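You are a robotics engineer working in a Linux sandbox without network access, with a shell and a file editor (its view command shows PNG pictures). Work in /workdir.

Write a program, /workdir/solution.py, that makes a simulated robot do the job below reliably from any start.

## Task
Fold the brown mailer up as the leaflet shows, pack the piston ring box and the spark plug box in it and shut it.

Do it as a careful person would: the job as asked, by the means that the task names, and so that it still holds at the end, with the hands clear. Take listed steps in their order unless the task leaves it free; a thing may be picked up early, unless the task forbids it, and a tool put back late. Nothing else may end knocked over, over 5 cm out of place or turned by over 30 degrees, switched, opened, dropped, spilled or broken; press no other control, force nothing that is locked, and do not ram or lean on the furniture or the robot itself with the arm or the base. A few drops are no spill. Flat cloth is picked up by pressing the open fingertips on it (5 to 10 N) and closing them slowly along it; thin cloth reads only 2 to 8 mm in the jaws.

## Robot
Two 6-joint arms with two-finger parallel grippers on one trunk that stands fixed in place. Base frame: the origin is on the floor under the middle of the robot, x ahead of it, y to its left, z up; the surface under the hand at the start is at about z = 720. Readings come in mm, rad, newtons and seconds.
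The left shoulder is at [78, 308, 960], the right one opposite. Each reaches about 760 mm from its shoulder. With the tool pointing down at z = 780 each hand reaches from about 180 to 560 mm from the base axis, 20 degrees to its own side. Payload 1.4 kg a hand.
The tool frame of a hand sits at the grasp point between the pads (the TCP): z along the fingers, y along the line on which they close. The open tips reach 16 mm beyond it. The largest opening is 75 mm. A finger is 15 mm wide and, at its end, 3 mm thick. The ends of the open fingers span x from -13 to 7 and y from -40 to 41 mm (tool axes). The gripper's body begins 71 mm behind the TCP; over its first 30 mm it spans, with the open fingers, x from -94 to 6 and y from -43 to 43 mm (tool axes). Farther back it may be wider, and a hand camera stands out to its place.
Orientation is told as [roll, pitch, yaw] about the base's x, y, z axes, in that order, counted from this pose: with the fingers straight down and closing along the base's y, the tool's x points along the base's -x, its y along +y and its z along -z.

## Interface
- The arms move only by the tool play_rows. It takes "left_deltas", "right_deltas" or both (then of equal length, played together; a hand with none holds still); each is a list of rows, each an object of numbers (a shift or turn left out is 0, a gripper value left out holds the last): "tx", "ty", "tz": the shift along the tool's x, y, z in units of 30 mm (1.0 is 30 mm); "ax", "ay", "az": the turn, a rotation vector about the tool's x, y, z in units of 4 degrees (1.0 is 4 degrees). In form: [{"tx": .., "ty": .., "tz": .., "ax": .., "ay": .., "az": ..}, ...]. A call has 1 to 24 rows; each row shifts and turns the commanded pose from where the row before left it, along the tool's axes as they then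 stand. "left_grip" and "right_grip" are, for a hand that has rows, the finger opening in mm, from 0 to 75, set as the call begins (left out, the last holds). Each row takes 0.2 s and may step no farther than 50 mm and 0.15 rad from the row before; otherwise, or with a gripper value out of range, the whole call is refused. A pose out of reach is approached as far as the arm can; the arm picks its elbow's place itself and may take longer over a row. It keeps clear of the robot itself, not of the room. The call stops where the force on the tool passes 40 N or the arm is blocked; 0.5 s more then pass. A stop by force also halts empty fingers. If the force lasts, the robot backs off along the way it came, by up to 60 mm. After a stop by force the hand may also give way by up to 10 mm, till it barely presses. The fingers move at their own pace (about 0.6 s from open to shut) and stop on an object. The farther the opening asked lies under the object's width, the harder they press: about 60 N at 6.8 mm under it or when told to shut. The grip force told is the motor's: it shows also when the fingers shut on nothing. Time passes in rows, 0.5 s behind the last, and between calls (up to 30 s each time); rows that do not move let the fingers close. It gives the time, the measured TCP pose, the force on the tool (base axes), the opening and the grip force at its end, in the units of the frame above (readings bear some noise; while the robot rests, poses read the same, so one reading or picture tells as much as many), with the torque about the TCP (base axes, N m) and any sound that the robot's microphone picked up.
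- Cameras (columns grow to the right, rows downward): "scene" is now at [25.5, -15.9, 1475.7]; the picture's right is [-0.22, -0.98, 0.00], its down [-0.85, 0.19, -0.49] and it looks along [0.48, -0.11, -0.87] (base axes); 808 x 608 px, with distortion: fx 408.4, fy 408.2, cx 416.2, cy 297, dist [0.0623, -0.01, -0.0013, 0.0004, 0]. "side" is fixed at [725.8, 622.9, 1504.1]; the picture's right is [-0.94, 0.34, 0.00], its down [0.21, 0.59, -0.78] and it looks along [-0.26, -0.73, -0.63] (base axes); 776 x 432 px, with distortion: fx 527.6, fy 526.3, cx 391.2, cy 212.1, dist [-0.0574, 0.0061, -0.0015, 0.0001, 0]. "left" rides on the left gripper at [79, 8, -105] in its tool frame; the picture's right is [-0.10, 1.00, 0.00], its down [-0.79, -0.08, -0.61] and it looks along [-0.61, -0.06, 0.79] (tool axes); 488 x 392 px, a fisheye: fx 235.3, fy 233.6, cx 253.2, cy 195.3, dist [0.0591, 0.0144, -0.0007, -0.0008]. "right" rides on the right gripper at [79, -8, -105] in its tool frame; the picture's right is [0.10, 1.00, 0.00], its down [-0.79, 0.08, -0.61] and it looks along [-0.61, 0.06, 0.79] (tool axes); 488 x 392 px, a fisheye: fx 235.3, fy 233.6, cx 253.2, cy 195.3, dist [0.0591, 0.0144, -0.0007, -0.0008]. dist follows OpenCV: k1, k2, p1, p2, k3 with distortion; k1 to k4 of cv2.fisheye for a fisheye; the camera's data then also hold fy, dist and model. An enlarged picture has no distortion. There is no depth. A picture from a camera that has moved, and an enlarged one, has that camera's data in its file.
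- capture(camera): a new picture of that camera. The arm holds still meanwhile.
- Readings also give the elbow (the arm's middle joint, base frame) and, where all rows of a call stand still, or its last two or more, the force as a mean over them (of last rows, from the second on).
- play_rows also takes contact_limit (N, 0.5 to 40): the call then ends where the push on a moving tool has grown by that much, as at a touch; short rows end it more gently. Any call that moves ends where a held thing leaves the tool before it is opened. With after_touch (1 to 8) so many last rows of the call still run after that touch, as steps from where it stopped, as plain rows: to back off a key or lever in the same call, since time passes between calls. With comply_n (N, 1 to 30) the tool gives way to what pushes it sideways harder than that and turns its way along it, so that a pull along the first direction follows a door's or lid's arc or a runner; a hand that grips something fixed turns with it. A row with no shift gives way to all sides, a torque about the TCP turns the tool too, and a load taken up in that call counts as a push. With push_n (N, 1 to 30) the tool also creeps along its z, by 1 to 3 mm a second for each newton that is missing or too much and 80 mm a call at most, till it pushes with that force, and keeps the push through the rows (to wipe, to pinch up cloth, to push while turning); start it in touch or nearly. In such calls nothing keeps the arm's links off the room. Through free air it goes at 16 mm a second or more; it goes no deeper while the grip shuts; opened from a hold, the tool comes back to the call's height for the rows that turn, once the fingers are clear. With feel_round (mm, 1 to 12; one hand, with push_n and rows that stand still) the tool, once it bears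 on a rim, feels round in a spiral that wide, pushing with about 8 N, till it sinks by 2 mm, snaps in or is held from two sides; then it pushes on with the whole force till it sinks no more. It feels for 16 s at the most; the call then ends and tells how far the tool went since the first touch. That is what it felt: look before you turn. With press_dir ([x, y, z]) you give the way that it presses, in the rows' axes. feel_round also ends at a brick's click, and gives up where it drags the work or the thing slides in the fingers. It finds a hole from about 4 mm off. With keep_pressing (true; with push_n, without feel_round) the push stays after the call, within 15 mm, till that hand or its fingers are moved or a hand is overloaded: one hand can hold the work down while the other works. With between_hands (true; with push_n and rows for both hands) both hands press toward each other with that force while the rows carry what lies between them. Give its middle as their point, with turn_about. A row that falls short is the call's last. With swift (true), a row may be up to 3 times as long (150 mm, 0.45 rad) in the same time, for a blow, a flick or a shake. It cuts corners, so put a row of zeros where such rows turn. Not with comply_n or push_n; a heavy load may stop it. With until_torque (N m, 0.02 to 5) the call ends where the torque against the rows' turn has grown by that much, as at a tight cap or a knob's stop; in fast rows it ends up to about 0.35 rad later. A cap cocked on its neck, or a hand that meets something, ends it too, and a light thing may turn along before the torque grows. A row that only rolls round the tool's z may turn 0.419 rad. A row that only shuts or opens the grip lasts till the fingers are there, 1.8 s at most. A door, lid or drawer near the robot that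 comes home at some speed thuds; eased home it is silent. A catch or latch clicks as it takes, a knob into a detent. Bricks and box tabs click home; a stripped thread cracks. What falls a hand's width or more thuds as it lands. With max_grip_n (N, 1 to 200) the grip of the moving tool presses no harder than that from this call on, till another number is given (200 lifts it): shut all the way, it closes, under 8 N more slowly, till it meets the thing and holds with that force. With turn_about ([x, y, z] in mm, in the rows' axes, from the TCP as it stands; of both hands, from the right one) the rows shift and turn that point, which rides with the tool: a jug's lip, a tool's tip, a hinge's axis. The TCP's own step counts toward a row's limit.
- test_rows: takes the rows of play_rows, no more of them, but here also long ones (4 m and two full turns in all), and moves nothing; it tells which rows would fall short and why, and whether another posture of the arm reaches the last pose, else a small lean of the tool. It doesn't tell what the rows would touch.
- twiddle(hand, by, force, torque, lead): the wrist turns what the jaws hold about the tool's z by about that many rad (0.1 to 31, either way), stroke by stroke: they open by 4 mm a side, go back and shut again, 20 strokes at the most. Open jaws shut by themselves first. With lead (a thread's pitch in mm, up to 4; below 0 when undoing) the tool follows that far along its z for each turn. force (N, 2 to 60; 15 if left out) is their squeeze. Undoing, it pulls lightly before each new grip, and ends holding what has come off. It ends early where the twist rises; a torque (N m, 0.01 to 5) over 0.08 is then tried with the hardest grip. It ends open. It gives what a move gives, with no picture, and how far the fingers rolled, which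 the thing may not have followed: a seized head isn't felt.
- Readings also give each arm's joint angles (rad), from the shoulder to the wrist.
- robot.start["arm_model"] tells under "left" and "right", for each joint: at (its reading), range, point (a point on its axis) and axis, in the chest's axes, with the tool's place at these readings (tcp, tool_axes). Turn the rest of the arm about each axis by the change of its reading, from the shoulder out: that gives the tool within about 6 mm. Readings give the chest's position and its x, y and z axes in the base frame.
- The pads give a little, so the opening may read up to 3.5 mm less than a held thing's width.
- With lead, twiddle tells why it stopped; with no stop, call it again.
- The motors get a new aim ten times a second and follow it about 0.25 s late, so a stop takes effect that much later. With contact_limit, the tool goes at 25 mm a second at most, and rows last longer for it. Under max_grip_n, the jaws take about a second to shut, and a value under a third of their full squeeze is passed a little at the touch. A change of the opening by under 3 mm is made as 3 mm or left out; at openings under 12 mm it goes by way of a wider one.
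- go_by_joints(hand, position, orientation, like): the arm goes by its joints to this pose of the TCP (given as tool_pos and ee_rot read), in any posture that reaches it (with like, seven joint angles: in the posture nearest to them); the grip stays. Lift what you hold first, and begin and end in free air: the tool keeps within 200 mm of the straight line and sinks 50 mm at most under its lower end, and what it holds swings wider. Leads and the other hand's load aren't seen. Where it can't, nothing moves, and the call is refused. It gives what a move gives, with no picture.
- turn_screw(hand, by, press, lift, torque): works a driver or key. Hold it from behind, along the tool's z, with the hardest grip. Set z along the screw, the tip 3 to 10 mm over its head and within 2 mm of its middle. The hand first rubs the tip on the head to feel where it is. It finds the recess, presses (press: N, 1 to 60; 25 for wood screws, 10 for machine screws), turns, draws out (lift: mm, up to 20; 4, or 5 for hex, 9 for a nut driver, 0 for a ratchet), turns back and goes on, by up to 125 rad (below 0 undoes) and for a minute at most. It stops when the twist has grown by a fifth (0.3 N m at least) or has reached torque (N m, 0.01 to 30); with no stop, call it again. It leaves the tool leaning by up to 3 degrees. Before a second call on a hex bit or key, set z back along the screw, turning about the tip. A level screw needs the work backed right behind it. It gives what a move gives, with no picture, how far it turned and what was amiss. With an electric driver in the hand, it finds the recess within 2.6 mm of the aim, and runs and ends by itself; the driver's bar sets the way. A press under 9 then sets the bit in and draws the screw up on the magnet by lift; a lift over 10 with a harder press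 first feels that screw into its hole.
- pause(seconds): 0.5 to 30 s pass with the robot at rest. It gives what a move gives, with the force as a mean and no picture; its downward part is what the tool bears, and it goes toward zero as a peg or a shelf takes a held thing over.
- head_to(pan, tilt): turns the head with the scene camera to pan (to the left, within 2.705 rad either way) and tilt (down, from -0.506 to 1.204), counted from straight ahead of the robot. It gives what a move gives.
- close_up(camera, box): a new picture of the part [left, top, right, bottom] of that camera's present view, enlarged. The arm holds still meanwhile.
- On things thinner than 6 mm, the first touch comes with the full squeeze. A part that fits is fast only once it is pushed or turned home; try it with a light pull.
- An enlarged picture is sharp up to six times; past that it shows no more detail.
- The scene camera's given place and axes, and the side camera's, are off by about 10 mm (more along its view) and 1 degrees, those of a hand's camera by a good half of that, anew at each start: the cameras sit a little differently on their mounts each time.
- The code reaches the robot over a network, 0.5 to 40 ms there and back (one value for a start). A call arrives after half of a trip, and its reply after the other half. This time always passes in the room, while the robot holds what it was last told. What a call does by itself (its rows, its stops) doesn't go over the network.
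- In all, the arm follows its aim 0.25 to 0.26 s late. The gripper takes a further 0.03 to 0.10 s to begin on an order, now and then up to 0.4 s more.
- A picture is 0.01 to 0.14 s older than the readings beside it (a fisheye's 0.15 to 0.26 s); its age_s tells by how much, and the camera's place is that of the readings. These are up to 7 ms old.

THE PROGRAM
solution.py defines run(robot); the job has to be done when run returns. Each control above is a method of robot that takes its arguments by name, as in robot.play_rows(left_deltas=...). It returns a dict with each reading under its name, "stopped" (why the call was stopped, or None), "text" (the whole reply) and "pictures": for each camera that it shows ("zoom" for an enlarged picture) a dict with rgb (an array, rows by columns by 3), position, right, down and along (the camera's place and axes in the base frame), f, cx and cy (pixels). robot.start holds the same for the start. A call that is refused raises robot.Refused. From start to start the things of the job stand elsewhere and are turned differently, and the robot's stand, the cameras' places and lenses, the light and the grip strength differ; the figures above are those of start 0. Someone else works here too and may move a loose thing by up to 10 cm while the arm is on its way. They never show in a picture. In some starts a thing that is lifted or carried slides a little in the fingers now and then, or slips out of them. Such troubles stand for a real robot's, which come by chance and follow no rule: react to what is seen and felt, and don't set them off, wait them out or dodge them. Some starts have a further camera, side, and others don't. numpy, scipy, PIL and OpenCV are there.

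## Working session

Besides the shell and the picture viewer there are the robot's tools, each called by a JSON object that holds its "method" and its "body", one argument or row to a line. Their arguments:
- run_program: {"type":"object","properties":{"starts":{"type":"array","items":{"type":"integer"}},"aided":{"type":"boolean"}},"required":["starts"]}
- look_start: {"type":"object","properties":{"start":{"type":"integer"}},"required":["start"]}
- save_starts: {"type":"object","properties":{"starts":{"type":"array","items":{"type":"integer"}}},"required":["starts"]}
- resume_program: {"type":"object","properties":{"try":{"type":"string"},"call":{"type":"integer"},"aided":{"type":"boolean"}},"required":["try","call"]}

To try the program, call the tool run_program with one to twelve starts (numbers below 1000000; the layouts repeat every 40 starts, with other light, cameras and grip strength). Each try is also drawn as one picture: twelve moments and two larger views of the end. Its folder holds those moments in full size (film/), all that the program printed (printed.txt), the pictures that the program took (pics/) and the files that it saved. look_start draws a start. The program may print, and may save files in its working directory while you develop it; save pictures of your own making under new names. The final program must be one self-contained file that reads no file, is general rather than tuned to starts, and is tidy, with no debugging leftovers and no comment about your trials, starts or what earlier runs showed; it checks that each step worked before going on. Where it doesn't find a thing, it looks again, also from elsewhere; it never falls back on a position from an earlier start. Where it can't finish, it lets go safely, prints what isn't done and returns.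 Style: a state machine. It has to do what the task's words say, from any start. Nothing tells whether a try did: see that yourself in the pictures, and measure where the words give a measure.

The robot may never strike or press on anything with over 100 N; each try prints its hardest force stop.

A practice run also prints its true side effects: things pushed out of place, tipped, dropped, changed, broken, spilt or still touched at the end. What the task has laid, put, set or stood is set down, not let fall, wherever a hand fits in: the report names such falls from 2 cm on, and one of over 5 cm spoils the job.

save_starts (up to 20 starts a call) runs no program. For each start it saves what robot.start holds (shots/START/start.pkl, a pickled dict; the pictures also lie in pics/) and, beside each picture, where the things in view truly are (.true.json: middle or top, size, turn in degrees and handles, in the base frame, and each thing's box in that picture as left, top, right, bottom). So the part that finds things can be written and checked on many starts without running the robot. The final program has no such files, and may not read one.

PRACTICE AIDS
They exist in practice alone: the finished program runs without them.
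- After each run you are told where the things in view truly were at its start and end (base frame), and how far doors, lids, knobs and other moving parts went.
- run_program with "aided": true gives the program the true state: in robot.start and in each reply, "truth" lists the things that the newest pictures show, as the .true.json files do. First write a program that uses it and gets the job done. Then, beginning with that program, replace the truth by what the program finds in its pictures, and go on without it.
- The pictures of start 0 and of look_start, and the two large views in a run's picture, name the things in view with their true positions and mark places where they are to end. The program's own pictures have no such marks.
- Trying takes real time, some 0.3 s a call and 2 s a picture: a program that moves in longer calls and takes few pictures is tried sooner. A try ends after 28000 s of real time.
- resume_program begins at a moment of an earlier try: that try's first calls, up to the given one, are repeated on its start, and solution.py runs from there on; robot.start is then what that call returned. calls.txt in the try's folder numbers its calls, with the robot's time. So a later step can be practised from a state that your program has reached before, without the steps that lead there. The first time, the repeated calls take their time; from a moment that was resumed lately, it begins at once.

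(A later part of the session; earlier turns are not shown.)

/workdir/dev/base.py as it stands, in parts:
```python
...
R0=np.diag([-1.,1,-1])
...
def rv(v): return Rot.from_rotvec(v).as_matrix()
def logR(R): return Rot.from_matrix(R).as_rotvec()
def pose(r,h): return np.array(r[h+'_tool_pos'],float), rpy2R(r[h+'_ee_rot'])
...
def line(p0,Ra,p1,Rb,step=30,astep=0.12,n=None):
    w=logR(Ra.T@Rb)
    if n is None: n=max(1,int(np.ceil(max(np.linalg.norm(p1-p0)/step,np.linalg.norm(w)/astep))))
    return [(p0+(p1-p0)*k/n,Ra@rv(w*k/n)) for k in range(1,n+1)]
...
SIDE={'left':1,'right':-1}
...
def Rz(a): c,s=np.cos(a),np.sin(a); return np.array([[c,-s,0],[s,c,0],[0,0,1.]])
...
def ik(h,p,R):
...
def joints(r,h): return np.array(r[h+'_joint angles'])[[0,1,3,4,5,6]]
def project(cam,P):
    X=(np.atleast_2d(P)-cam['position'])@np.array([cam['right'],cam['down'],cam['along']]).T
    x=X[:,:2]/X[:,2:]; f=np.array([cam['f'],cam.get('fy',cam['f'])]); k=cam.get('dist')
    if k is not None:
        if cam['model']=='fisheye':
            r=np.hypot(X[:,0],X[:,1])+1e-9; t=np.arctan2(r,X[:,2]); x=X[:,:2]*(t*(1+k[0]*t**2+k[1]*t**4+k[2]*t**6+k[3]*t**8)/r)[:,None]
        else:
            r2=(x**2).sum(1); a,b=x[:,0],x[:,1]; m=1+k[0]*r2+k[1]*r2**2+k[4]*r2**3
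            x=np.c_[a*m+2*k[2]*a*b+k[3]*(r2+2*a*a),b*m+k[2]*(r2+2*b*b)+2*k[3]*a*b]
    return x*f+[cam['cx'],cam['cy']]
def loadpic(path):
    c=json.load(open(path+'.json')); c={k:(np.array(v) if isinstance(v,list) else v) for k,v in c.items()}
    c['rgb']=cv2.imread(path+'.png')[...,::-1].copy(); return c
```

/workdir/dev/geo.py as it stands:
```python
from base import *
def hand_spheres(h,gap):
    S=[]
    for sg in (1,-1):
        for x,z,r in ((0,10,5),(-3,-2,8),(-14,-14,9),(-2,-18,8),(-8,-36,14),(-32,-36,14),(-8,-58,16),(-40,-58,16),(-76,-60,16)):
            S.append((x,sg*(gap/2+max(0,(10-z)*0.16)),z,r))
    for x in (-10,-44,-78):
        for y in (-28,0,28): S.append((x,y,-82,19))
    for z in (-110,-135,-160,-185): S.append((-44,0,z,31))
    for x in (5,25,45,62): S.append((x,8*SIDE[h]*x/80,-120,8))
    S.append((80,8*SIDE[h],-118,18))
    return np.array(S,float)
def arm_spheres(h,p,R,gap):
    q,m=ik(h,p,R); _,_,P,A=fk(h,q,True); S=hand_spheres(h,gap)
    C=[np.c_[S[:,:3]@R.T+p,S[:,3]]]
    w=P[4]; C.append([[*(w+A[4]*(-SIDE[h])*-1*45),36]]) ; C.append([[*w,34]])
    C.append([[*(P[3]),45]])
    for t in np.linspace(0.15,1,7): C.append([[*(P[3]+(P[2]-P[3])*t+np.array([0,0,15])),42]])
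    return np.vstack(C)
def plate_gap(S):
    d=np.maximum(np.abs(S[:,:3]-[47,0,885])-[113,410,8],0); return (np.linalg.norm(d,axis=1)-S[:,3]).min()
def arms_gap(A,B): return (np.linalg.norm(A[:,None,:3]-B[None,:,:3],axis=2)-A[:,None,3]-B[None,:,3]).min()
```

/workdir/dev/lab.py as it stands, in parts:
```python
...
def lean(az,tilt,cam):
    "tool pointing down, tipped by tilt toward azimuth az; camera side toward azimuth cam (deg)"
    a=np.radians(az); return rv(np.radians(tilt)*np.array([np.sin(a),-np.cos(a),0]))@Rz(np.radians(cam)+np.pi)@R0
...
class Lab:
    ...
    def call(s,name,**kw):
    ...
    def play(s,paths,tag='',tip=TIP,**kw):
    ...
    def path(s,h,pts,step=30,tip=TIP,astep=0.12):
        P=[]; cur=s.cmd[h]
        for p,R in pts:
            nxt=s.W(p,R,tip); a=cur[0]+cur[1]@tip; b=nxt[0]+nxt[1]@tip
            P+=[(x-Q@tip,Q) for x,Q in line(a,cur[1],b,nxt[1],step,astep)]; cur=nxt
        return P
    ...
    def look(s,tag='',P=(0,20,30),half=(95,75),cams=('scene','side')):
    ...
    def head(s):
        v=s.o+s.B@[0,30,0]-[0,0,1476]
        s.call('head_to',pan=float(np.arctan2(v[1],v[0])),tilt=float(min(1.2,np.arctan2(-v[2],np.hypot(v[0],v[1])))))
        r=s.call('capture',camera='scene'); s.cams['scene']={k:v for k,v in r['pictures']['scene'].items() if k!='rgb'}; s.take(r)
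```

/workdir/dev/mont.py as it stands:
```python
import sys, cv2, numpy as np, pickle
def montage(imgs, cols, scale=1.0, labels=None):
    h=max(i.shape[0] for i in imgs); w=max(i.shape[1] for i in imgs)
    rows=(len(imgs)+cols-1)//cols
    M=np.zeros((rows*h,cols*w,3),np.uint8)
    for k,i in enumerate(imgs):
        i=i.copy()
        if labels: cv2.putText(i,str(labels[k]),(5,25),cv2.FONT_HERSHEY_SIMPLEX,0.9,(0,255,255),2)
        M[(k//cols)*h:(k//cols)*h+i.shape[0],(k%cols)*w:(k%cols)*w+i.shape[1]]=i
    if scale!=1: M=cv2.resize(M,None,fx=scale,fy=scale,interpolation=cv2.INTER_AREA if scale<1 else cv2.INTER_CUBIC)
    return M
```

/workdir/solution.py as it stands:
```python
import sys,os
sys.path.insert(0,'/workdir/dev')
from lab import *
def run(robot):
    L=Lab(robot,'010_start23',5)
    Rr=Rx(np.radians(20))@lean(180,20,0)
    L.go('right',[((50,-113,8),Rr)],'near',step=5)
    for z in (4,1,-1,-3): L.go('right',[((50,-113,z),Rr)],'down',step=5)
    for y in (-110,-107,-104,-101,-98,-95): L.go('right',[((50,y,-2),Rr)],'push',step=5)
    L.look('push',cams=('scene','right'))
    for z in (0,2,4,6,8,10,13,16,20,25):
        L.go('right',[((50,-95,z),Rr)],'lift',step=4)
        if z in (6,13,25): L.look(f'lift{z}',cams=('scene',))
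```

View /workdir/view/a.png

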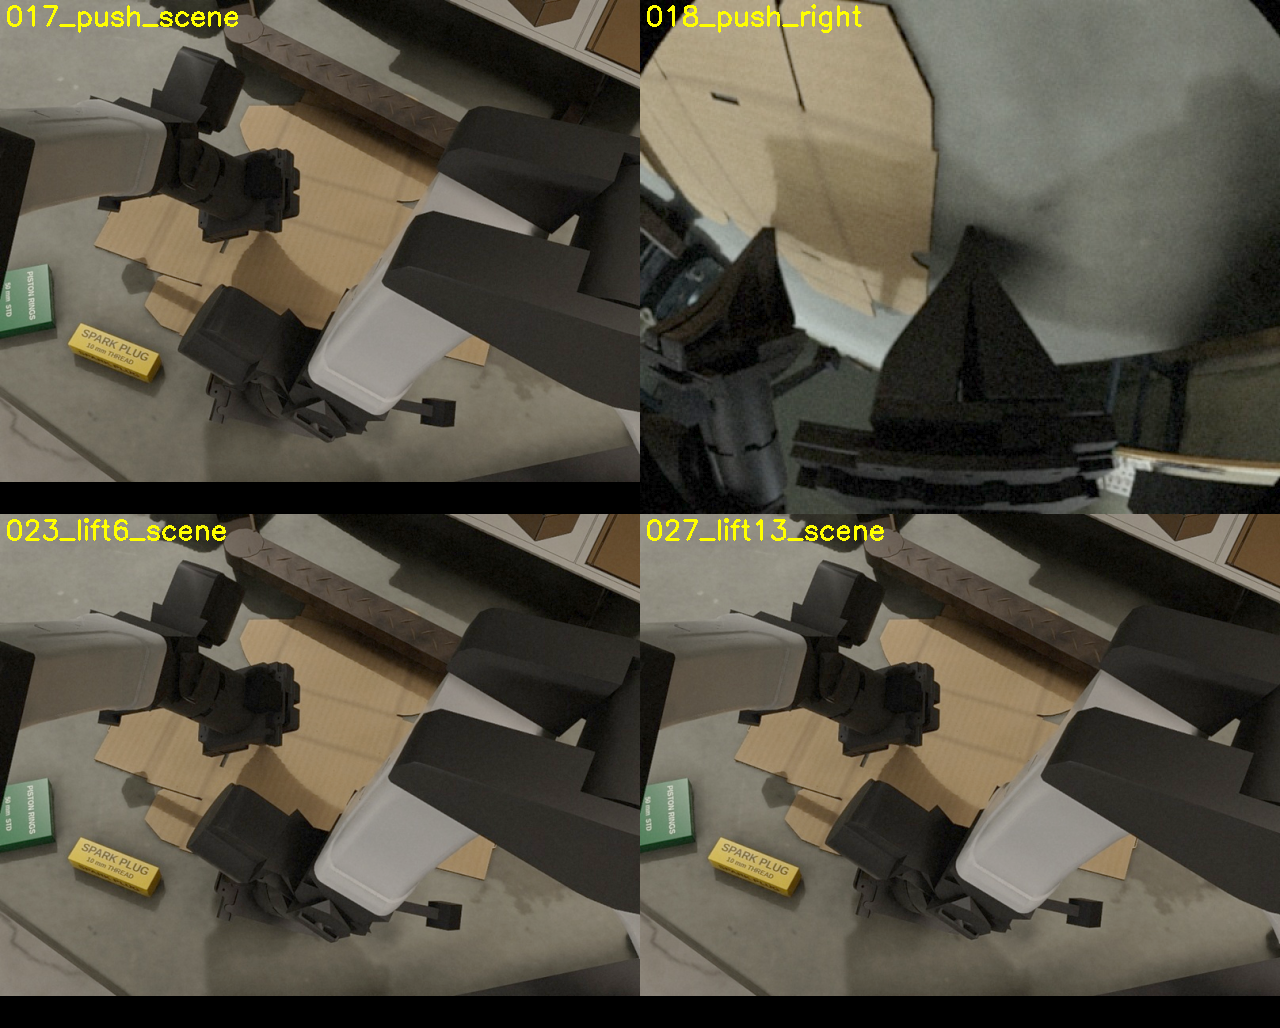

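```bash
cd /workdir
cat > dev/model.py <<'EOF'
from base import *
CARD=2.8
def both_sides(half): return half+[(-x,y) for x,y in half[::-1]]
def flipped(P,sx,sy): return [(sx*x,sy*y) for x,y in P]
def _panels():
    ear=[(82.4,53.3),(124.5,53.3),(128.5,57.3),(128.5,92),(104,107),(82.4,108.3)]
    wing=[(74.4,111.5),(85,113.5),(95,118.5),(105,127.5),(115,140),(124.3,154),(124.3,183.5),(74.4,201)]
    P={'floor':(None,(0,0),(1,0),both_sides([(85.7,-50.5),(85.7,50.5)])),
       'F':('floor',(0,-50.5),(-1,0),both_sides([(3.5,-99.8),(8.5,-103.5),(10.5,-109.8),(82.4,-109.8),(82.4,-50.5)])),
       'B':('floor',(0,50.5),(1,0),both_sides([(82.4,50.5),(82.4,109.3)])),
       'lid':('B',(0,109.3),(1,0),both_sides([(74.4,109.3),(74.4,207)])),
       'tf':('lid',(0,207),(1,0),both_sides([(69.8,207),(69.8,238),(68,246.5),(63.3,253.5),(56.3,258.3),(48,260)]))}
    for n,s in (('l',-1),('r',1)):
        ax=(0,-s)
        P[n+'fe']=('F',(82.4*s,-80),ax,flipped(ear,s,-1)); P[n+'be']=('B',(82.4*s,80),ax,flipped(ear,s,1))
        P[n+'o']=('floor',(85.7*s,0),ax,flipped([(85.7,-50.5),(90,-52),(144.7,-52),(144.7,52),(90,52),(85.7,50.5)],s,1))
        P[n+'t']=(n+'o',(144.7*s,0),ax,flipped([(144.7,-48.5),(151.6,-48.5),(151.6,48.5),(144.7,48.5)],s,1))
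        P[n+'i']=(n+'t',(151.6*s,0),ax,flipped([(151.6,-48),(207.8,-45),(207.8,45),(151.6,48)],s,1))
        P[n+'w']=('lid',(74.4*s,156),ax,flipped(wing,s,1))
    return P
PANELS=_panels(); NAMES=list(PANELS)
def inside(poly,Q):
    a=poly; b=np.roll(poly,-1,0); x,y=Q[:,:1],Q[:,1:2]
    with np.errstate(divide='ignore',invalid='ignore'):
        return (((a[:,1]>y)!=(b[:,1]>y))&(x<a[:,0]+(y-a[:,1])*(b[:,0]-a[:,0])/(b[:,1]-a[:,1]))).sum(1)%2==1
POLY={n:np.array(p[3],float) for n,p in PANELS.items()}
def frames(ang):
    "panel -> (R,t): flat coordinates (mid plane z=0) to box frame (z=0 on the bench)"
    T={}
    for n,(par,pt,ax,_) in PANELS.items():
        if par is None: T[n]=(np.eye(3),np.array([0,0,CARD/2])); continue
        R=rv(np.radians(ang.get(n,0))*np.array([*ax,0.])); c=np.array([*pt,0.]); Rp,tp=T[par]
        T[n]=(Rp@R,Rp@(c-R@c)+tp)
    return T
def _rim(step=4):
    out=[]
    loops=[(n,P,1) for n,P in POLY.items()]+[('floor',np.array([(76.3*s,-11),(80.7*s,-11),(80.7*s,11),(76.3*s,11)]),-1) for s in (-1,1)]
    for li,(n,P,sg) in enumerate(loops):
        area=np.sign(np.sum(P[:,0]*np.roll(P[:,1],-1)-P[:,1]*np.roll(P[:,0],-1)))*sg
        for e,(a,b) in enumerate(zip(P,np.roll(P,-1,0))):
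            L=np.linalg.norm(b-a); d=(b-a)/L; nrm=area*np.array([d[1],-d[0]]); k=max(1,int(L/step))
            for t in (np.arange(k)+.5)/k:
                p=a+(b-a)*t
                if sg>0 and any(inside(Q,(p+nrm*.3)[None])[0] for m,Q in POLY.items() if m!=n): continue
                if n[-1]=='i' and abs(p[1])<12: continue
                out.append((NAMES.index(n),*p,*nrm,li*100+e))
    return np.array(out)
RIM=_rim()
def rim_points(ang,eye):
    T=frames(ang); P=np.zeros((len(RIM),3)); N=P.copy(); U=P.copy()
    for i,n in enumerate(NAMES):
        m=RIM[:,0]==i; R,t=T[n]; p=RIM[m,1:3]@R[:,:2].T+t
        up=R[:,2]*np.sign((eye-t)@R[:,2])
        P[m]=p+up*CARD/2; N[m]=RIM[m,3:5]@R[:,:2].T; U[m]=up
    return P,N,U,T
def hidden(P,own,eye,T):
    hid=np.zeros(len(P),bool)
    for i,n in enumerate(NAMES):
        R,t=T[n]; a=(P-t)@R; e=(eye-t)@R
        m=(a[:,2]*e[2]<0)&(own!=i)
        if m.any():
            k=a[m,2:]/(a[m,2:]-e[2]); hid[m]|=inside(POLY[n],a[m,:2]+k*(e[:2]-a[m,:2]))
    return hid
def moved(cam,d,about):
    "camera turned by d[3:] about a point and shifted by d[:3]"
    R=rv(d[3:]); c=dict(cam); c['position']=R@(cam['position']-about)+about+d[:3]
    for k in ('right','down','along'): c[k]=R@cam[k]
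    return c
def into(cam,o,B):
    c=dict(cam); c['position']=B.T@(cam['position']-o)
    for k in ('right','down','along'): c[k]=B.T@cam[k]
    return c
def brown(rgb,blur=0.8):
    f=cv2.GaussianBlur(rgb.astype(np.float32),(0,0),blur); return f[...,0]-f[...,2]
def sample(img,u):
    return cv2.remap(img,u[...,0].astype(np.float32),u[...,1].astype(np.float32),cv2.INTER_LINEAR,borderMode=cv2.BORDER_CONSTANT,borderValue=0)
def fit_camera(cam,ang={},reach=(30,20,12,8,5,3,3),sig=(10,0.05),occ=None):
    "cam is given in the box frame; returns it corrected so that the mailer's rim lies on the picture's edges"
    img=brown(cam['rgb']); grey=cam['rgb'].astype(np.float32).max(2); H,Wd=img.shape; d=np.zeros(6); c0=cam; about=cam['position']+cam['along']*150
    prior=np.diag([1/sig[0]]*3+[1/sig[1]]*3)
    for rr in reach:
        cam=moved(c0,d,about); eye=cam['position']; P,N,U,T=rim_points(ang,eye)
        u=project(cam,P); tg=project(cam,P+np.cross(N,U)*.1)-u; n=np.c_[tg[:,1],-tg[:,0]]; n/=np.linalg.norm(n,axis=1)[:,None]+1e-12
        n*=np.sign(((project(cam,P+N*.1)-u)*n).sum(1))[:,None]
        v=eye-P; v/=np.linalg.norm(v,axis=1)[:,None]
        ok=(u[:,0]>3)&(u[:,0]<Wd-3)&(u[:,1]>3)&(u[:,1]<H-3)&(v@cam['along']<-0.3)&((v*U).sum(1)>0.2)&~hidden(P,RIM[:,0],eye,T)
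        if occ is not None: ok&=sample(occ.astype(np.float32),u[None])[0]<0.5
        s=np.arange(-rr-2,rr+2.1,.5); pr=sample(img,u[ok,None]+n[ok,None]*s[None,:,None])
        g=pr[:,:-4]-pr[:,4:]; s=s[2:-2]; level=np.percentile(pr,80)
        sc=g*np.exp(-.5*(s/rr)**2*.7); k=np.clip(sc.argmax(1),1,len(s)-2); i=np.arange(len(k))
        a,b,c=g[i,k-1],g[i,k],g[i,k+1]; off=s[k]+.25*np.clip((a-c)/np.minimum(a-2*b+c,-1e-6),-2,2)
        good=b>0.15*level; idx=np.where(ok)[0][good]; tgt=(u[idx]*n[idx]).sum(1)+off[good]
        for it in range(4):
            f=lambda dd:(project(moved(c0,dd,about),P[idx])*n[idx]).sum(1)-tgt
            r=f(d); J=np.array([(f(d+e*h)-r)/h for e,h in zip(np.eye(6),[.1]*3+[1e-3]*3)]).T
            sg=max(0.5,rr/5); w=1/(1+(r/sg)**2)/sg**2/6
            d=d-np.linalg.solve(J.T@(J*w[:,None])+prior**2,J.T@(w*r)+prior**2@d)
    cam=moved(c0,d,about); r=f(d)
    return cam,dict(idx=idx,r=r,n=int(ok.sum()),inl=int((abs(r)<1.2).sum()),u=project(cam,P[idx]),nrm=n[idx],d=d,scale=np.linalg.norm(project(cam,P[idx]+N[idx])-project(cam,P[idx]),axis=1))
def overlay(cam,ang={},k=1.5):
    im=cv2.resize((255*(cam['rgb'][...,::-1]/255.)**.7).astype(np.uint8),None,fx=k,fy=k,interpolation=cv2.INTER_CUBIC)
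    P,N,U,T=rim_points(ang,cam['position']); h=hidden(P,RIM[:,0],cam['position'],T)
    for u in project(cam,P[~h]):
        if np.abs(u).max()<3000: cv2.circle(im,tuple(((u+.5)*k*8-4).astype(int)),10,(0,255,0),-1,cv2.LINE_AA,3)
    return im
EOF
python3 - <<'EOF'
import sys; sys.path.insert(0,'dev')
from model import *
from mont import montage
np.set_printoptions(precision=2)
B=Rz(np.radians(-88.7)); o=np.array([426.2,-178.8,720])
c=into(loadpic('runs/006_start2/pics/004_zoom'),o,B); t=time.time()
c1,info=fit_camera(c); print(time.time()-t,info['d'],info['n'],info['inl'])
about=c['position']+c['along']*150
acc={}
for k in (5,6,7,8):
    z=moved(into(loadpic(f'runs/006_start2/pics/00{k}_zoom'),o,B),info['d'],about)
    z1,inf=fit_camera(z,reach=(8,5,4),sig=(1e-3,1e-5)); 
    for i,r,s in zip(inf['idx'],inf['r'],inf['scale']): acc.setdefault(int(RIM[i,5]),[]).append((RIM[i,1],RIM[i,2],-r/s))
for e in sorted(acc):
    a=np.array(acc[e]); n=NAMES[e//100] if e//100<len(NAMES) else 'slot'; h=len(a)//2
    if len(a)>0: print(n,e%100,a[:,:2].mean(0).round(0),len(a),'%.2f'%np.median(a[:,2]),end=' | ')
cv2.imwrite('view/a.png',overlay(c1,k=1.6))
EOF
```

```text
0.06685423851013184 [ -2.02 -10.84   5.91  -0.    -0.01   0.01] 481 462
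floor 1 [12. 50.] 7 -0.25 | floor 3 [  0. -50.] 4 1.59 | F 0 [   6. -102.] 2 -0.57 | F 1 [  10. -107.] 2 -0.77 | F 2 [  44. -110.] 31 0.26 | F 3 [ 82. -53.] 2 0.34 | F 5 [-82. -53.] 2 0.49 | F 6 [ -46. -110.] 34 0.28 | F 7 [ -10. -107.] 2 -0.27 | F 8 [  -6. -102.] 2 -0.23 | F 9 [   0. -100.] 2 -0.62 | B 0 [82. 53.] 4 0.37 | B 1 [ -0. 109.] 12 0.26 | B 2 [-82.  53.] 3 0.37 | lid 0 [ 74. 149.] 5 0.74 | lid 1 [ -0. 207.] 4 0.33 | lid 2 [-74. 149.] 5 1.00 | tf 0 [ 70. 222.] 14 0.13 | tf 1 [ 69. 242.] 4 0.16 | tf 2 [ 66. 250.] 4 0.06 | tf 3 [ 60. 256.] 4 0.06 | tf 4 [ 52. 259.] 4 -0.19 | tf 5 [  0. 260.] 48 -0.03 | tf 6 [-52. 259.] 4 0.09 | tf 7 [-60. 256.] 4 0.08 | tf 8 [-66. 250.] 4 0.11 | tf 9 [-69. 242.] 4 0.09 | tf 10 [-70. 222.] 14 0.02 | lfe 0 [-100.  -53.] 16 -1.19 | lfe 1 [-126.  -55.] 1 -1.01 | lfe 2 [-128.  -75.] 8 -0.36 | lfe 3 [-115. -100.] 13 -0.42 | lfe 4 [ -93. -108.] 10 -0.26 | lbe 0 [-103.   53.] 30 -0.04 | lbe 1 [-126.   55.] 3 -0.21 | lbe 2 [-128.   75.] 24 -0.09 | lbe 3 [-116.   99.] 21 -1.08 | lbe 4 [-93. 108.] 15 -1.36 | lo 0 [-88. -51.] 2 0.58 | lo 1 [-113.  -52.] 17 0.66 | lo 2 [-145.   25.] 4 0.61 | lo 3 [-117.   52.] 39 -0.52 | lo 4 [-88.  51.] 3 -0.60 | lt 0 [-148.  -48.] 1 0.14 | lt 2 [-148.   48.] 2 -1.35 | li 0 [-180.  -47.] 14 0.44 | li 1 [-208.   10.] 24 0.08 | li 2 [-180.   46.] 28 -0.72 | lw 0 [-80. 112.] 6 -0.12 | lw 1 [-90. 116.] 6 -0.30 | lw 2 [-100.  123.] 9 -0.26 | lw 3 [-110.  134.] 12 0.15 | lw 4 [-119.  146.] 9 0.29 | lw 5 [-124.  166.] 9 -0.15 | lw 6 [-96. 194.] 21 -0.41 | rfe 0 [103. -53.] 20 -1.21 | rfe 1 [126. -55.] 2 -0.80 | rfe 2 [128. -72.] 10 -0.02 | rfe 3 [116. -99.] 7 -0.18 | rfe 4 [  93. -108.] 5 -0.24 | rbe 0 [103.  53.] 31 0.17 | rbe 1 [126.  55.] 3 0.13 | rbe 2 [128.  75.] 16 0.07 | rbe 3 [115. 100.] 16 -1.22 | rbe 4 [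 93. 108.] 15 -1.53 | ro 0 [ 88. -51.] 2 0.77 | ro 1 [117. -52.] 26 0.65 | ro 2 [145.  10.] 5 0.38 | ro 3 [117.  52.] 39 -0.71 | ro 4 [88. 51.] 3 -0.84 | rt 0 [148. -48.] 2 0.14 | rt 2 [148.  48.] 3 -1.58 | ri 0 [180. -47.] 28 0.49 | ri 1 [208.  -0.] 32 0.06 | ri 2 [180.  46.] 28 -0.97 | rw 0 [ 80. 112.] 6 -0.02 | rw 1 [ 90. 116.] 6 -0.14 | rw 2 [100. 123.] 9 -0.08 | rw 3 [110. 134.] 12 0.38 | rw 4 [120. 147.] 12 0.55 | rw 5 [124. 167.] 16 -0.06 | rw 6 [ 99. 192.] 26 -0.63 | slot 0 [-78. -11.] 3 -0.62 | slot 1 [-81.  -0.] 15 -0.46 | slot 2 [-78.  11.] 3 0.72 | slot 3 [-76.   0.] 15 0.12 | slot 0 [ 78. -11.] 3 -0.60 | slot 1 [81. -0.] 15 -0.80 | slot 2 [78. 11.] 3 0.67 | slot 3 [76.  0.] 15 0.54 | 
```

View /workdir/view/a.png

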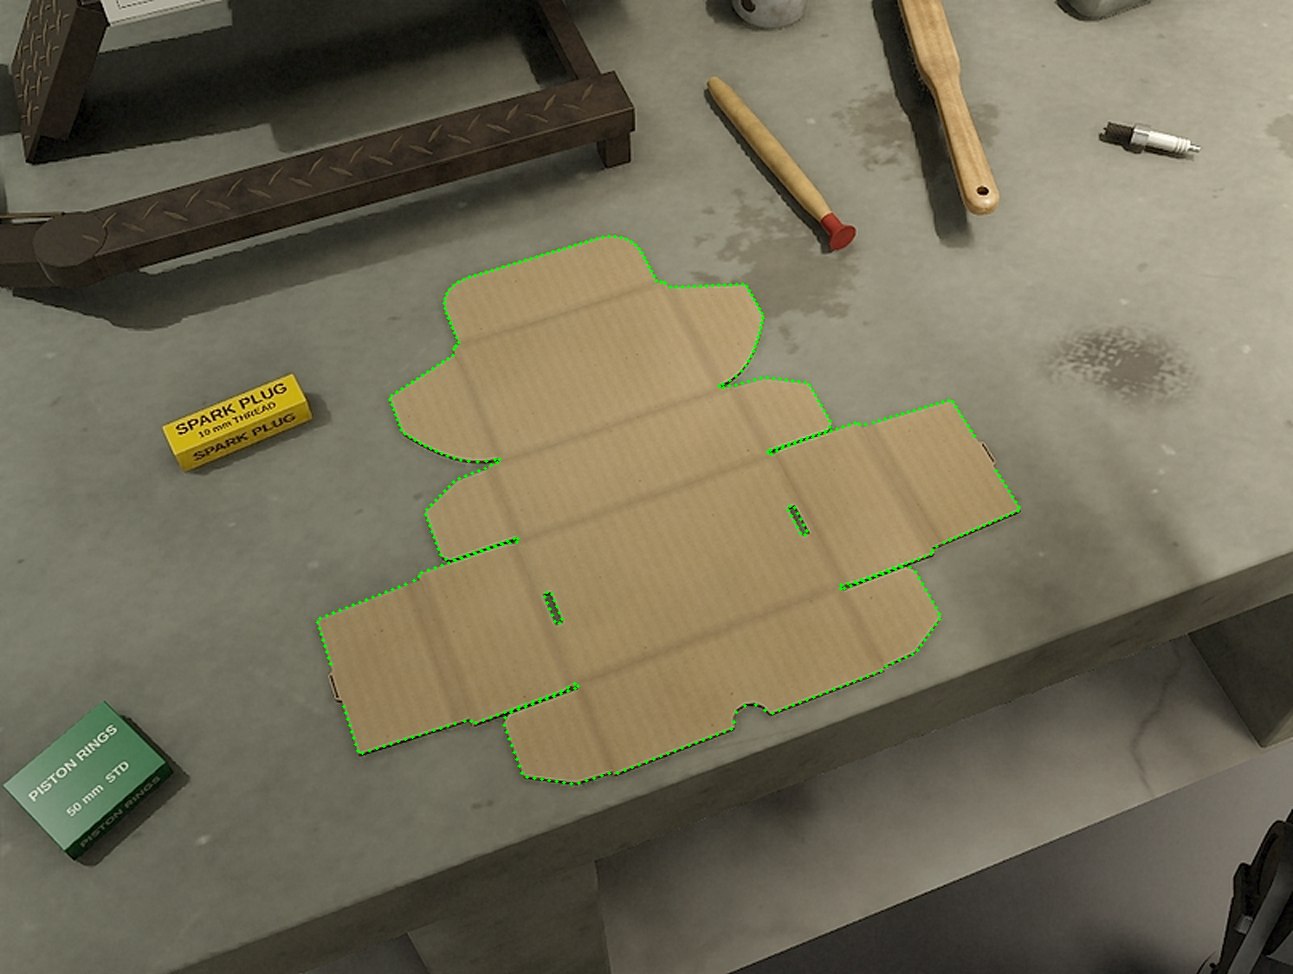

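```bash
cd /workdir; python3 - <<'EOF'
s=open('dev/model.py').read()
s=s.replace("ear=[(82.4,53.3),(124.5,53.3),(128.5,57.3),(128.5,92),(104,107),(82.4,108.3)]","ear=[(82.4,53.8),(124.5,53.8),(128.4,57.7),(128.4,91.3),(104,106.2),(82.4,107.4)]")
s=s.replace("wing=[(74.4,111.5),(85,113.5),(95,118.5),(105,127.5),(115,140),(124.3,154),(124.3,183.5),(74.4,201)]","wing=[(74.4,112.1),(85,114.2),(95,119.3),(105,128),(115,140),(124.2,153.8),(124.2,183.6),(74.4,201)]")
s=s.replace("(3.5,-99.8),(8.5,-103.5),(10.5,-109.8),(82.4,-109.8)","(3.3,-99),(8.5,-102.8),(11,-109.4),(82.4,-109.4)")
s=s.replace("(69.8,207),(69.8,238),(68,246.5),(63.3,253.5),(56.3,258.3),(48,260)","(69.9,207),(69.9,238.6),(68.1,247.1),(63.4,254.1),(56.3,258.9),(48,260.6)")
s=s.replace("(144.7,-48.5),(151.6,-48.5),(151.6,48.5),(144.7,48.5)","(144.7,-47.8),(151.6,-47.8),(151.6,47.8),(144.7,47.8)").replace("(151.6,-48),(207.8,-45),(207.8,45),(151.6,48)","(151.6,-47.8),(207.8,-44.8),(207.8,44.8),(151.6,47.8)")
open('dev/model.py','w').write(s)
EOF
cat > solution.py <<'EOF'
import sys,os
sys.path.insert(0,'/workdir/dev')
from lab import *
from geo import *
def run(robot):
    L=Lab(robot); L.head(); rng=np.random.default_rng(1); data=[]
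    def park(h): 
        L.play({h:line(*L.cmd[h],np.array([300,480.*SIDE[h],930]),R0)},None)
    park('left'); park('right')
    L.look('start',P=(0,70,0),half=(130,110))
    for h in ('right','left'):
        k=0
        while k<16:
            R=lean(rng.uniform(0,360),rng.uniform(0,40),(0 if h=='right' else 200)+rng.uniform(-110,110))
            p=(rng.uniform(-120,120),rng.uniform(-80,130),rng.uniform(35,120))
            P=L.path(h,[(p,R)]); o=[x for x in SIDE if x!=h][0]; So=arm_spheres(o,*L.cmd[o],75)
            if min(ik(h,*q)[1] for q in P)<0.1: continue
            S=[arm_spheres(h,*q,75) for q in P]
            if min(plate_gap(x) for x in S)<25 or min(arms_gap(x,So) for x in S)<25 or min((x[:,2]-x[:,3]).min() for x in S)<745: continue
            L.play({h:P},None); k+=1
            r=L.call('capture',camera=h)
            data.append((h,L.cmd[h],{k:v for k,v in L.r.items() if k not in('pictures','truth')},r['pictures'].get(h)))
        p,R=L.cmd[h]; L.play({h:line(p,R,np.array([330,200.*SIDE[h],880]),R0)},None); park(h)
    pickle.dump((data,L.T),open('cal.pkl','wb'))
EOF
python3 dev/dry.py 23; python3 dev/dry.py 10
```

```text
dry done
dry done
```

{"method": "run_program", "body": {
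  "starts": [23,10],
  "aided": true
}}

```text
start 23: the program ran to its end; ended at 94 s after 74 calls; force stops 0; side effects: none; picture: runs/012_start23/film.png
truly, at the start (base frame, mm): brown mailer middle [436.0, -73.0, 721.0], turned -120.0 degrees; piston ring box middle [449.0, 199.0, 728.0], turned -178.0 degrees; brown mailer inside top [439.0, -74.0, 723.0], turned -120.0 degrees; spark plug box middle [374.0, 113.0, 730.0], turned -123.0 degrees; brown mailer right front ear middle [316.0, -124.0, 721.0], turned to -0.0 degrees (shut 90.0, open 0.0); brown mailer right outer wall middle [379.0, -173.0, 721.0], turned to -0.0 degrees (shut 90.0, open 0.0); brown mailer right wall top middle [362.0, -201.0, 721.0], turned to -0.0 degrees (shut 90.0, open 0.0); brown mailer right inner wall middle [346.0, -229.0, 721.0], turned to -0.0 degrees (shut 90.0, open 0.0); brown mailer front wall middle [367.0, -33.0, 721.0], turned to 0.0 degrees (shut 90.0, open 0.0); brown mailer right back ear middle [452.0, -202.0, 721.0], turned to 0.0 degrees (shut 90.0, open 0.0); brown mailer back wall middle [506.0, -112.0, 721.0], turned to -0.0 degrees (shut 90.0, open 0.0); brown mailer left front ear middle [420.0, 57.0, 721.0], turned to -0.0 degrees (shut 90.0, open 0.0); lapping stick middle [350.0, -370.0, 729.0], turned -127.0 degrees; brown mailer right lid wing middle [526.0, -235.0, 721.0], turned to 0.0 degrees (shut 90.0, open 0.0); brown mailer left outer wall middle [493.0, 28.0, 721.0], turned to -0.0 degrees (shut 90.0, open 0.0); brown mailer lid middle [573.0, -151.0, 721.0], turned to -0.0 degrees (shut 90.0, open 0.0)
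truly, at the end (base frame, mm): brown mailer middle [436.0, -73.0, 721.0], turned -120.0 degrees; piston ring box middle [449.0, 199.0, 728.0], turned -178.0 degrees; brown mailer inside top [439.0, -74.0, 723.0], turned -120.0 degrees; spark plug box middle [374.0, 113.0, 730.0], turned -123.0 degrees; wire brush middle [262.0, -474.0, 740.0], turned -60.0 degrees; piston middle [417.0, -530.0, 743.0], turned -105.0 degrees; lapping stick middle [350.0, -370.0, 729.0], turned -127.0 degrees; steel rinsing cup middle [361.0, -658.0, 758.0], turned -135.0 degrees; spark plug middle [107.0, -498.0, 728.0], turned -85.0 degrees; head nut middle [193.0, -653.0, 729.0], turned -135.0 degrees; copper washer middle [223.0, -682.0, 725.0], turned -135.0 degrees; head nut middle [175.0, -676.0, 729.0], turned -118.0 degrees; copper washer middle [207.0, -706.0, 725.0], turned -135.0 degrees; steel nut dish middle [177.0, -700.0, 732.0], turned -130.0 degrees; brown mailer right inner wall middle [346.0, -229.0, 721.0], turned to -0.0 degrees (shut 90.0, open 0.0); brown mailer right wall top middle [362.0, -201.0, 721.0], turned to -0.0 degrees (shut 90.0, open 0.0)
truly, parts that move: brown mailer right front ear turns from 90 (shut) to 0 (open) degrees: -0 at the start, -0 to -0 on the way, -0 at the end; brown mailer right outer wall turns from 90 (shut) to 0 (open) degrees: -0 at the start, -0 to -0 on the way, -0 at the end; brown mailer right wall top turns from 90 (shut) to 0 (open) degrees: -0 at the start, -0 to -0 on the way, -0 at the end; brown mailer right inner wall turns from 90 (shut) to 0 (open) degrees: -0 at the start, -0 to -0 on the way, -0 at the end; brown mailer front wall turns from 90 (shut) to 0 (open) degrees: 0 at the start, 0 to 0 on the way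, 0 at the end; brown mailer right back ear turns from 90 (shut) to 0 (open) degrees: 0 at the start, 0 to 0 on the way, 0 at the end; brown mailer back wall turns from 90 (shut) to 0 (open) degrees: -0 at the start, -0 to -0 on the way, -0 at the end; brown mailer left front ear turns from 90 (shut) to 0 (open) degrees: -0 at the start, -0 to -0 on the way, -0 at the end
[6] LOOK start  box (array([0., 0., 1.]), -120.0, 0)

start 10: the program ran to its end; ended at 92 s after 74 calls; force stops 0; side effects: none; picture: runs/012_start10/film.png
truly, at the start (base frame, mm): brown mailer middle [351.0, -81.0, 721.0], turned -117.0 degrees; piston ring box middle [640.0, -15.0, 728.0], turned 131.0 degrees; brown mailer inside top [355.0, -83.0, 723.0], turned -117.0 degrees; spark plug box middle [558.0, 60.0, 730.0], turned -14.0 degrees; brown mailer left front ear middle [328.0, 47.0, 721.0], turned to -0.0 degrees (shut 90.0, open 0.0); brown mailer right outer wall middle [299.0, -184.0, 721.0], turned to -0.0 degrees (shut 90.0, open 0.0); brown mailer right front ear middle [234.0, -139.0, 721.0], turned to -0.0 degrees (shut 90.0, open 0.0); brown mailer right wall top middle [284.0, -214.0, 721.0], turned to -0.0 degrees (shut 90.0, open 0.0); brown mailer front wall middle [280.0, -45.0, 721.0], turned to 0.0 degrees (shut 90.0, open 0.0); brown mailer right back ear middle [374.0, -210.0, 721.0], turned to 0.0 degrees (shut 90.0, open 0.0); brown mailer right inner wall middle [270.0, -242.0, 721.0], turned to -0.0 degrees (shut 90.0, open 0.0); brown mailer back wall middle [423.0, -118.0, 721.0], turned to -0.0 degrees (shut 90.0, open 0.0); brown mailer left outer wall middle [403.0, 22.0, 721.0], turned to -0.0 degrees (shut 90.0, open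 0.0); brown mailer left wall top middle [418.0, 51.0, 721.0], turned to -0.0 degrees (shut 90.0, open 0.0); brown mailer left inner wall middle [433.0, 80.0, 721.0], turned to -0.0 degrees (shut 90.0, open 0.0); brown mailer right lid wing middle [449.0, -239.0, 721.0], turned to 0.0 degrees (shut 90.0, open 0.0)
truly, at the end (base frame, mm): brown mailer middle [351.0, -81.0, 721.0], turned -117.0 degrees; piston ring box middle [640.0, -15.0, 728.0], turned 131.0 degrees; brown mailer inside top [355.0, -83.0, 723.0], turned -117.0 degrees; spark plug box middle [558.0, 60.0, 730.0], turned -14.0 degrees; wire brush middle [332.0, -544.0, 740.0], turned -60.0 degrees; lapping stick middle [421.0, -440.0, 729.0], turned -127.0 degrees; spark plug middle [177.0, -569.0, 728.0], turned -85.0 degrees; piston middle [488.0, -601.0, 743.0], turned -105.0 degrees; head nut middle [264.0, -723.0, 729.0], turned -135.0 degrees; brown mailer right inner wall middle [270.0, -242.0, 721.0], turned to -0.0 degrees (shut 90.0, open 0.0); steel rinsing cup middle [431.0, -728.0, 758.0], turned -135.0 degrees; head nut middle [246.0, -747.0, 729.0], turned -118.0 degrees; copper washer middle [294.0, -753.0, 725.0], turned -135.0 degrees; brown mailer right wall top middle [284.0, -214.0, 721.0], turned to -0.0 degrees (shut 90.0, open 0.0); brown mailer right back ear middle [374.0, -210.0, 721.0], turned to 0.0 degrees (shut 90.0, open 0.0); brown mailer right lid wing middle [449.0, -239.0, 721.0], turned to 0.0 degrees (shut 90.0, open 0.0)
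truly, parts that move: brown mailer left front ear turns from 90 (shut) to 0 (open) degrees: -0 at the start, -0 to -0 on the way, -0 at the end; brown mailer right outer wall turns from 90 (shut) to 0 (open) degrees: -0 at the start, -0 to -0 on the way, -0 at the end; brown mailer right front ear turns from 90 (shut) to 0 (open) degrees: -0 at the start, -0 to -0 on the way, -0 at the end; brown mailer right wall top turns from 90 (shut) to 0 (open) degrees: -0 at the start, -0 to -0 on the way, -0 at the end; brown mailer front wall turns from 90 (shut) to 0 (open) degrees: 0 at the start, 0 to 0 on the way, 0 at the end; brown mailer right back ear turns from 90 (shut) to 0 (open) degrees: 0 at the start, 0 to 0 on the way, 0 at the end; brown mailer right inner wall turns from 90 (shut) to 0 (open) degrees: -0 at the start, -0 to -0 on the way, -0 at the end; brown mailer back wall turns from 90 (shut) to 0 (open) degrees: -0 at the start, -0 to -0 on the way, -0 at the end
[6] LOOK start  box (array([0., 0., 1.]), -117.0, 0)
```

```bash
cd /workdir; cat > dev/cal.py <<'EOF'
import sys; sys.path.insert(0,'/workdir/dev')
from model import *
from mont import montage
from scipy.optimize import least_squares
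np.set_printoptions(precision=2)
def boxpose(T):
    src=[];dst=[]
    for n,loc in (('',(0,0)),(' back wall',(0,50.5)),(' front wall',(0,-50.5)),(' lid',(0,109.3)),(' tuck flap',(0,207)),(' right inner wall',(151.6,0)),(' left inner wall',(-151.6,0)),(' right wall top',(144.7,0)),(' left wall top',(-144.7,0)),(' right outer wall',(85.7,0)),(' left outer wall',(-85.7,0))):
        t=T.get('brown mailer'+n)
        if t: src.append(loc); dst.append(t.get('pivot',t['centre'])[:2])
    src=np.array(src);dst=np.array(dst); a=src-src.mean(0); b=dst-dst.mean(0)
    th=np.arctan2((a[:,0]*b[:,1]-a[:,1]*b[:,0]).sum(),(a*b).sum()); B=Rz(th)
    return np.r_[dst.mean(0)-B[:2,:2]@src.mean(0),720],B
if __name__=='__main__':
  for run in sys.argv[1:]:
    data,T=pickle.load(open(f'runs/{run}/cal.pkl','rb')); o,B=boxpose(T); ims=[]; obs={h:[] for h in SIDE}
    for h,cmd,r,cam in data:
        c=into(cam,o,B); c1,info=fit_camera(c,reach=(40,30,20,12,8,5,3,3),sig=(8,0.06))
        ims.append(overlay(c1,k=0.8))
        Rc=B@np.c_[c1['right'],c1['down'],c1['along']]; pc=o+B@c1['position']
        if info['inl']>60 and info['inl']>0.5*info['n']: obs[h].append((joints(r,h),pose(r,h),cam,pc,Rc,info['inl'],cmd))
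    cv2.imwrite('view/a.png',montage(ims[:12],4))
    pickle.dump(obs,open(f'runs/{run}/obs.pkl','wb'))
    for h in SIDE:
        print(run,h,len(obs[h]))
        O=obs[h]
        def res(x,mount=True):
            out=[]
            for q,(p,R),cam,pc,Rc,n,cmd in O:
                Rn=np.c_[cam['right'],cam['down'],cam['along']]
                tc=R.T@(cam['position']-p)+x[6:9]; Rm=rv(x[9:12]/57.3)@R.T@Rn
                p1,R1=fk(h,q+x[:6]/57.3)
                Rt=Rc@Rm.T; pt=pc-Rt@tc
                out.append(np.r_[pt-p1,logR(Rt@R1.T)*57.3*3])
            return np.r_[np.ravel(out),x[6:9]/5,x[9:]/.6,x[:6]/5]
        print(' raw rms',np.sqrt((res(np.zeros(12))[:-12].reshape(-1,6)**2).mean(0))/[1,1,1,3,3,3])
        s=least_squares(res,np.zeros(12),loss='soft_l1'); E=s.fun[:-12].reshape(-1,6)/[1,1,1,3,3,3]
        print(' joint off',s.x[:6],'mount',s.x[6:],'rms',np.sqrt((E**2).mean(0)))
        if h=='right': print(np.c_[E,[x[5] for x in O]].round(1))
EOF
python3 dev/cal.py 012_start23 012_start10
```

```text
012_start23 left 15
 raw rms [ 2.94 10.95 10.95  0.88  4.98  3.93]
 joint off [ 1.56 -0.51  1.72 -4.25  2.3  -3.54] mount [ 1.05 -0.68 -8.76 -0.42 -0.4   0.11] rms [2.13 3.75 2.42 0.33 0.45 1.05]
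012_start23 right 16
 raw rms [ 3.26 10.78  8.91  3.43  3.44  2.59]
 joint off [ 0.18 -1.93  4.27 -6.13 -1.87 -2.39] mount [-4.31  2.76  4.05 -0.17 -0.37 -0.11] rms [4.24 3.14 1.32 0.37 0.53 0.5 ]
[[  3.   -2.9   1.5  -0.3  -1.   -0.1 328. ]
 [  0.4   1.4  -0.2   0.2   0.2  -0.6 290. ]
 [ -6.9  -2.4  -1.    0.7  -0.2  -0.7 280. ]
 [ -2.2   1.5   1.3  -0.3   0.    0.6 289. ]
 [ -0.3  -0.6   1.6  -0.   -0.1  -1.1 289. ]
 [ -0.4   3.9  -0.8   0.    0.2  -0.3 314. ]
 [ -2.5  -0.1   2.6   0.   -0.6   0.1 285. ]
 [  2.4   7.8  -0.3  -0.3   0.4  -0.6 318. ]
 [ -8.   -5.8  -1.1   0.1   0.4   0.2 299. ]
 [  1.5   2.    1.9  -0.1  -0.6  -0.2 196. ]
 [ -5.8  -0.2  -0.8   0.1  -1.1   0.6 257. ]
 [  1.3   0.2  -1.   -0.3  -0.   -0.4 296. ]
 [ -1.2  -0.7  -1.5   1.1  -0.7  -0.3 264. ]
 [ -5.2   1.1   1.6   0.2   0.3   0.1 318. ]
 [ -6.7  -4.4  -1.5  -0.3  -0.5  -0.5 204. ]
 [ -6.3  -1.8  -0.4  -0.1  -0.4   0.7 184. ]]
012_start10 left 15
 raw rms [ 3.55  9.36 11.5   0.57  2.27  0.67]
 joint off [-1.56  0.2   1.9  -0.47 -2.17 -0.98] mount [-3.95 -4.38  1.03 -0.09 -0.5   0.13] rms [1.11 2.44 1.89 0.27 0.49 0.58]
012_start10 right 15
 raw rms [ 3.9   5.64 10.86  1.58  1.75  1.04]
 joint off [ 0.53 -0.45  1.53 -2.68 -0.06 -0.15] mount [  4.7   -2.62 -14.     0.37  -0.63   0.06] rms [1.46 3.18 1.52 0.57 0.44 0.83]
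[[  0.   -4.3   0.4   0.4   0.1  -1.3 280. ]
 [  0.1   6.7   1.8  -0.8  -0.2   1.6 322. ]
 [  0.   -0.6   0.8  -0.    0.1  -1.2 287. ]
 [  1.3   3.3  -2.5   0.7   0.5  -0.2 332. ]
 [ -2.4   2.9   4.2  -0.5  -0.8   0.1 284. ]
 [ -0.3  -0.9  -1.1   0.3   0.   -0.5 226. ]
 [ -1.   -5.   -0.7   0.1   0.    1.  192. ]
 [ -0.5   3.2  -0.8   1.3   0.3  -0.1 318. ]
 [ -1.7  -3.3   0.4  -0.4  -0.5   0.4 271. ]
 [  1.4   1.9   1.3  -0.3   0.3  -0.8 196. ]
 [  1.4  -2.5  -0.8   0.8  -0.1   0.9 282. ]
 [ -0.6  -0.7  -1.1  -0.   -0.6   0.6 263. ]
 [  1.3   0.7  -0.4  -0.2   0.2  -0.6 301. ]
 [ -3.7   2.2  -0.    0.7   1.    0.6 334. ]
 [ -0.5  -2.4   0.2  -0.2  -0.4  -0.9 196. ]]
```

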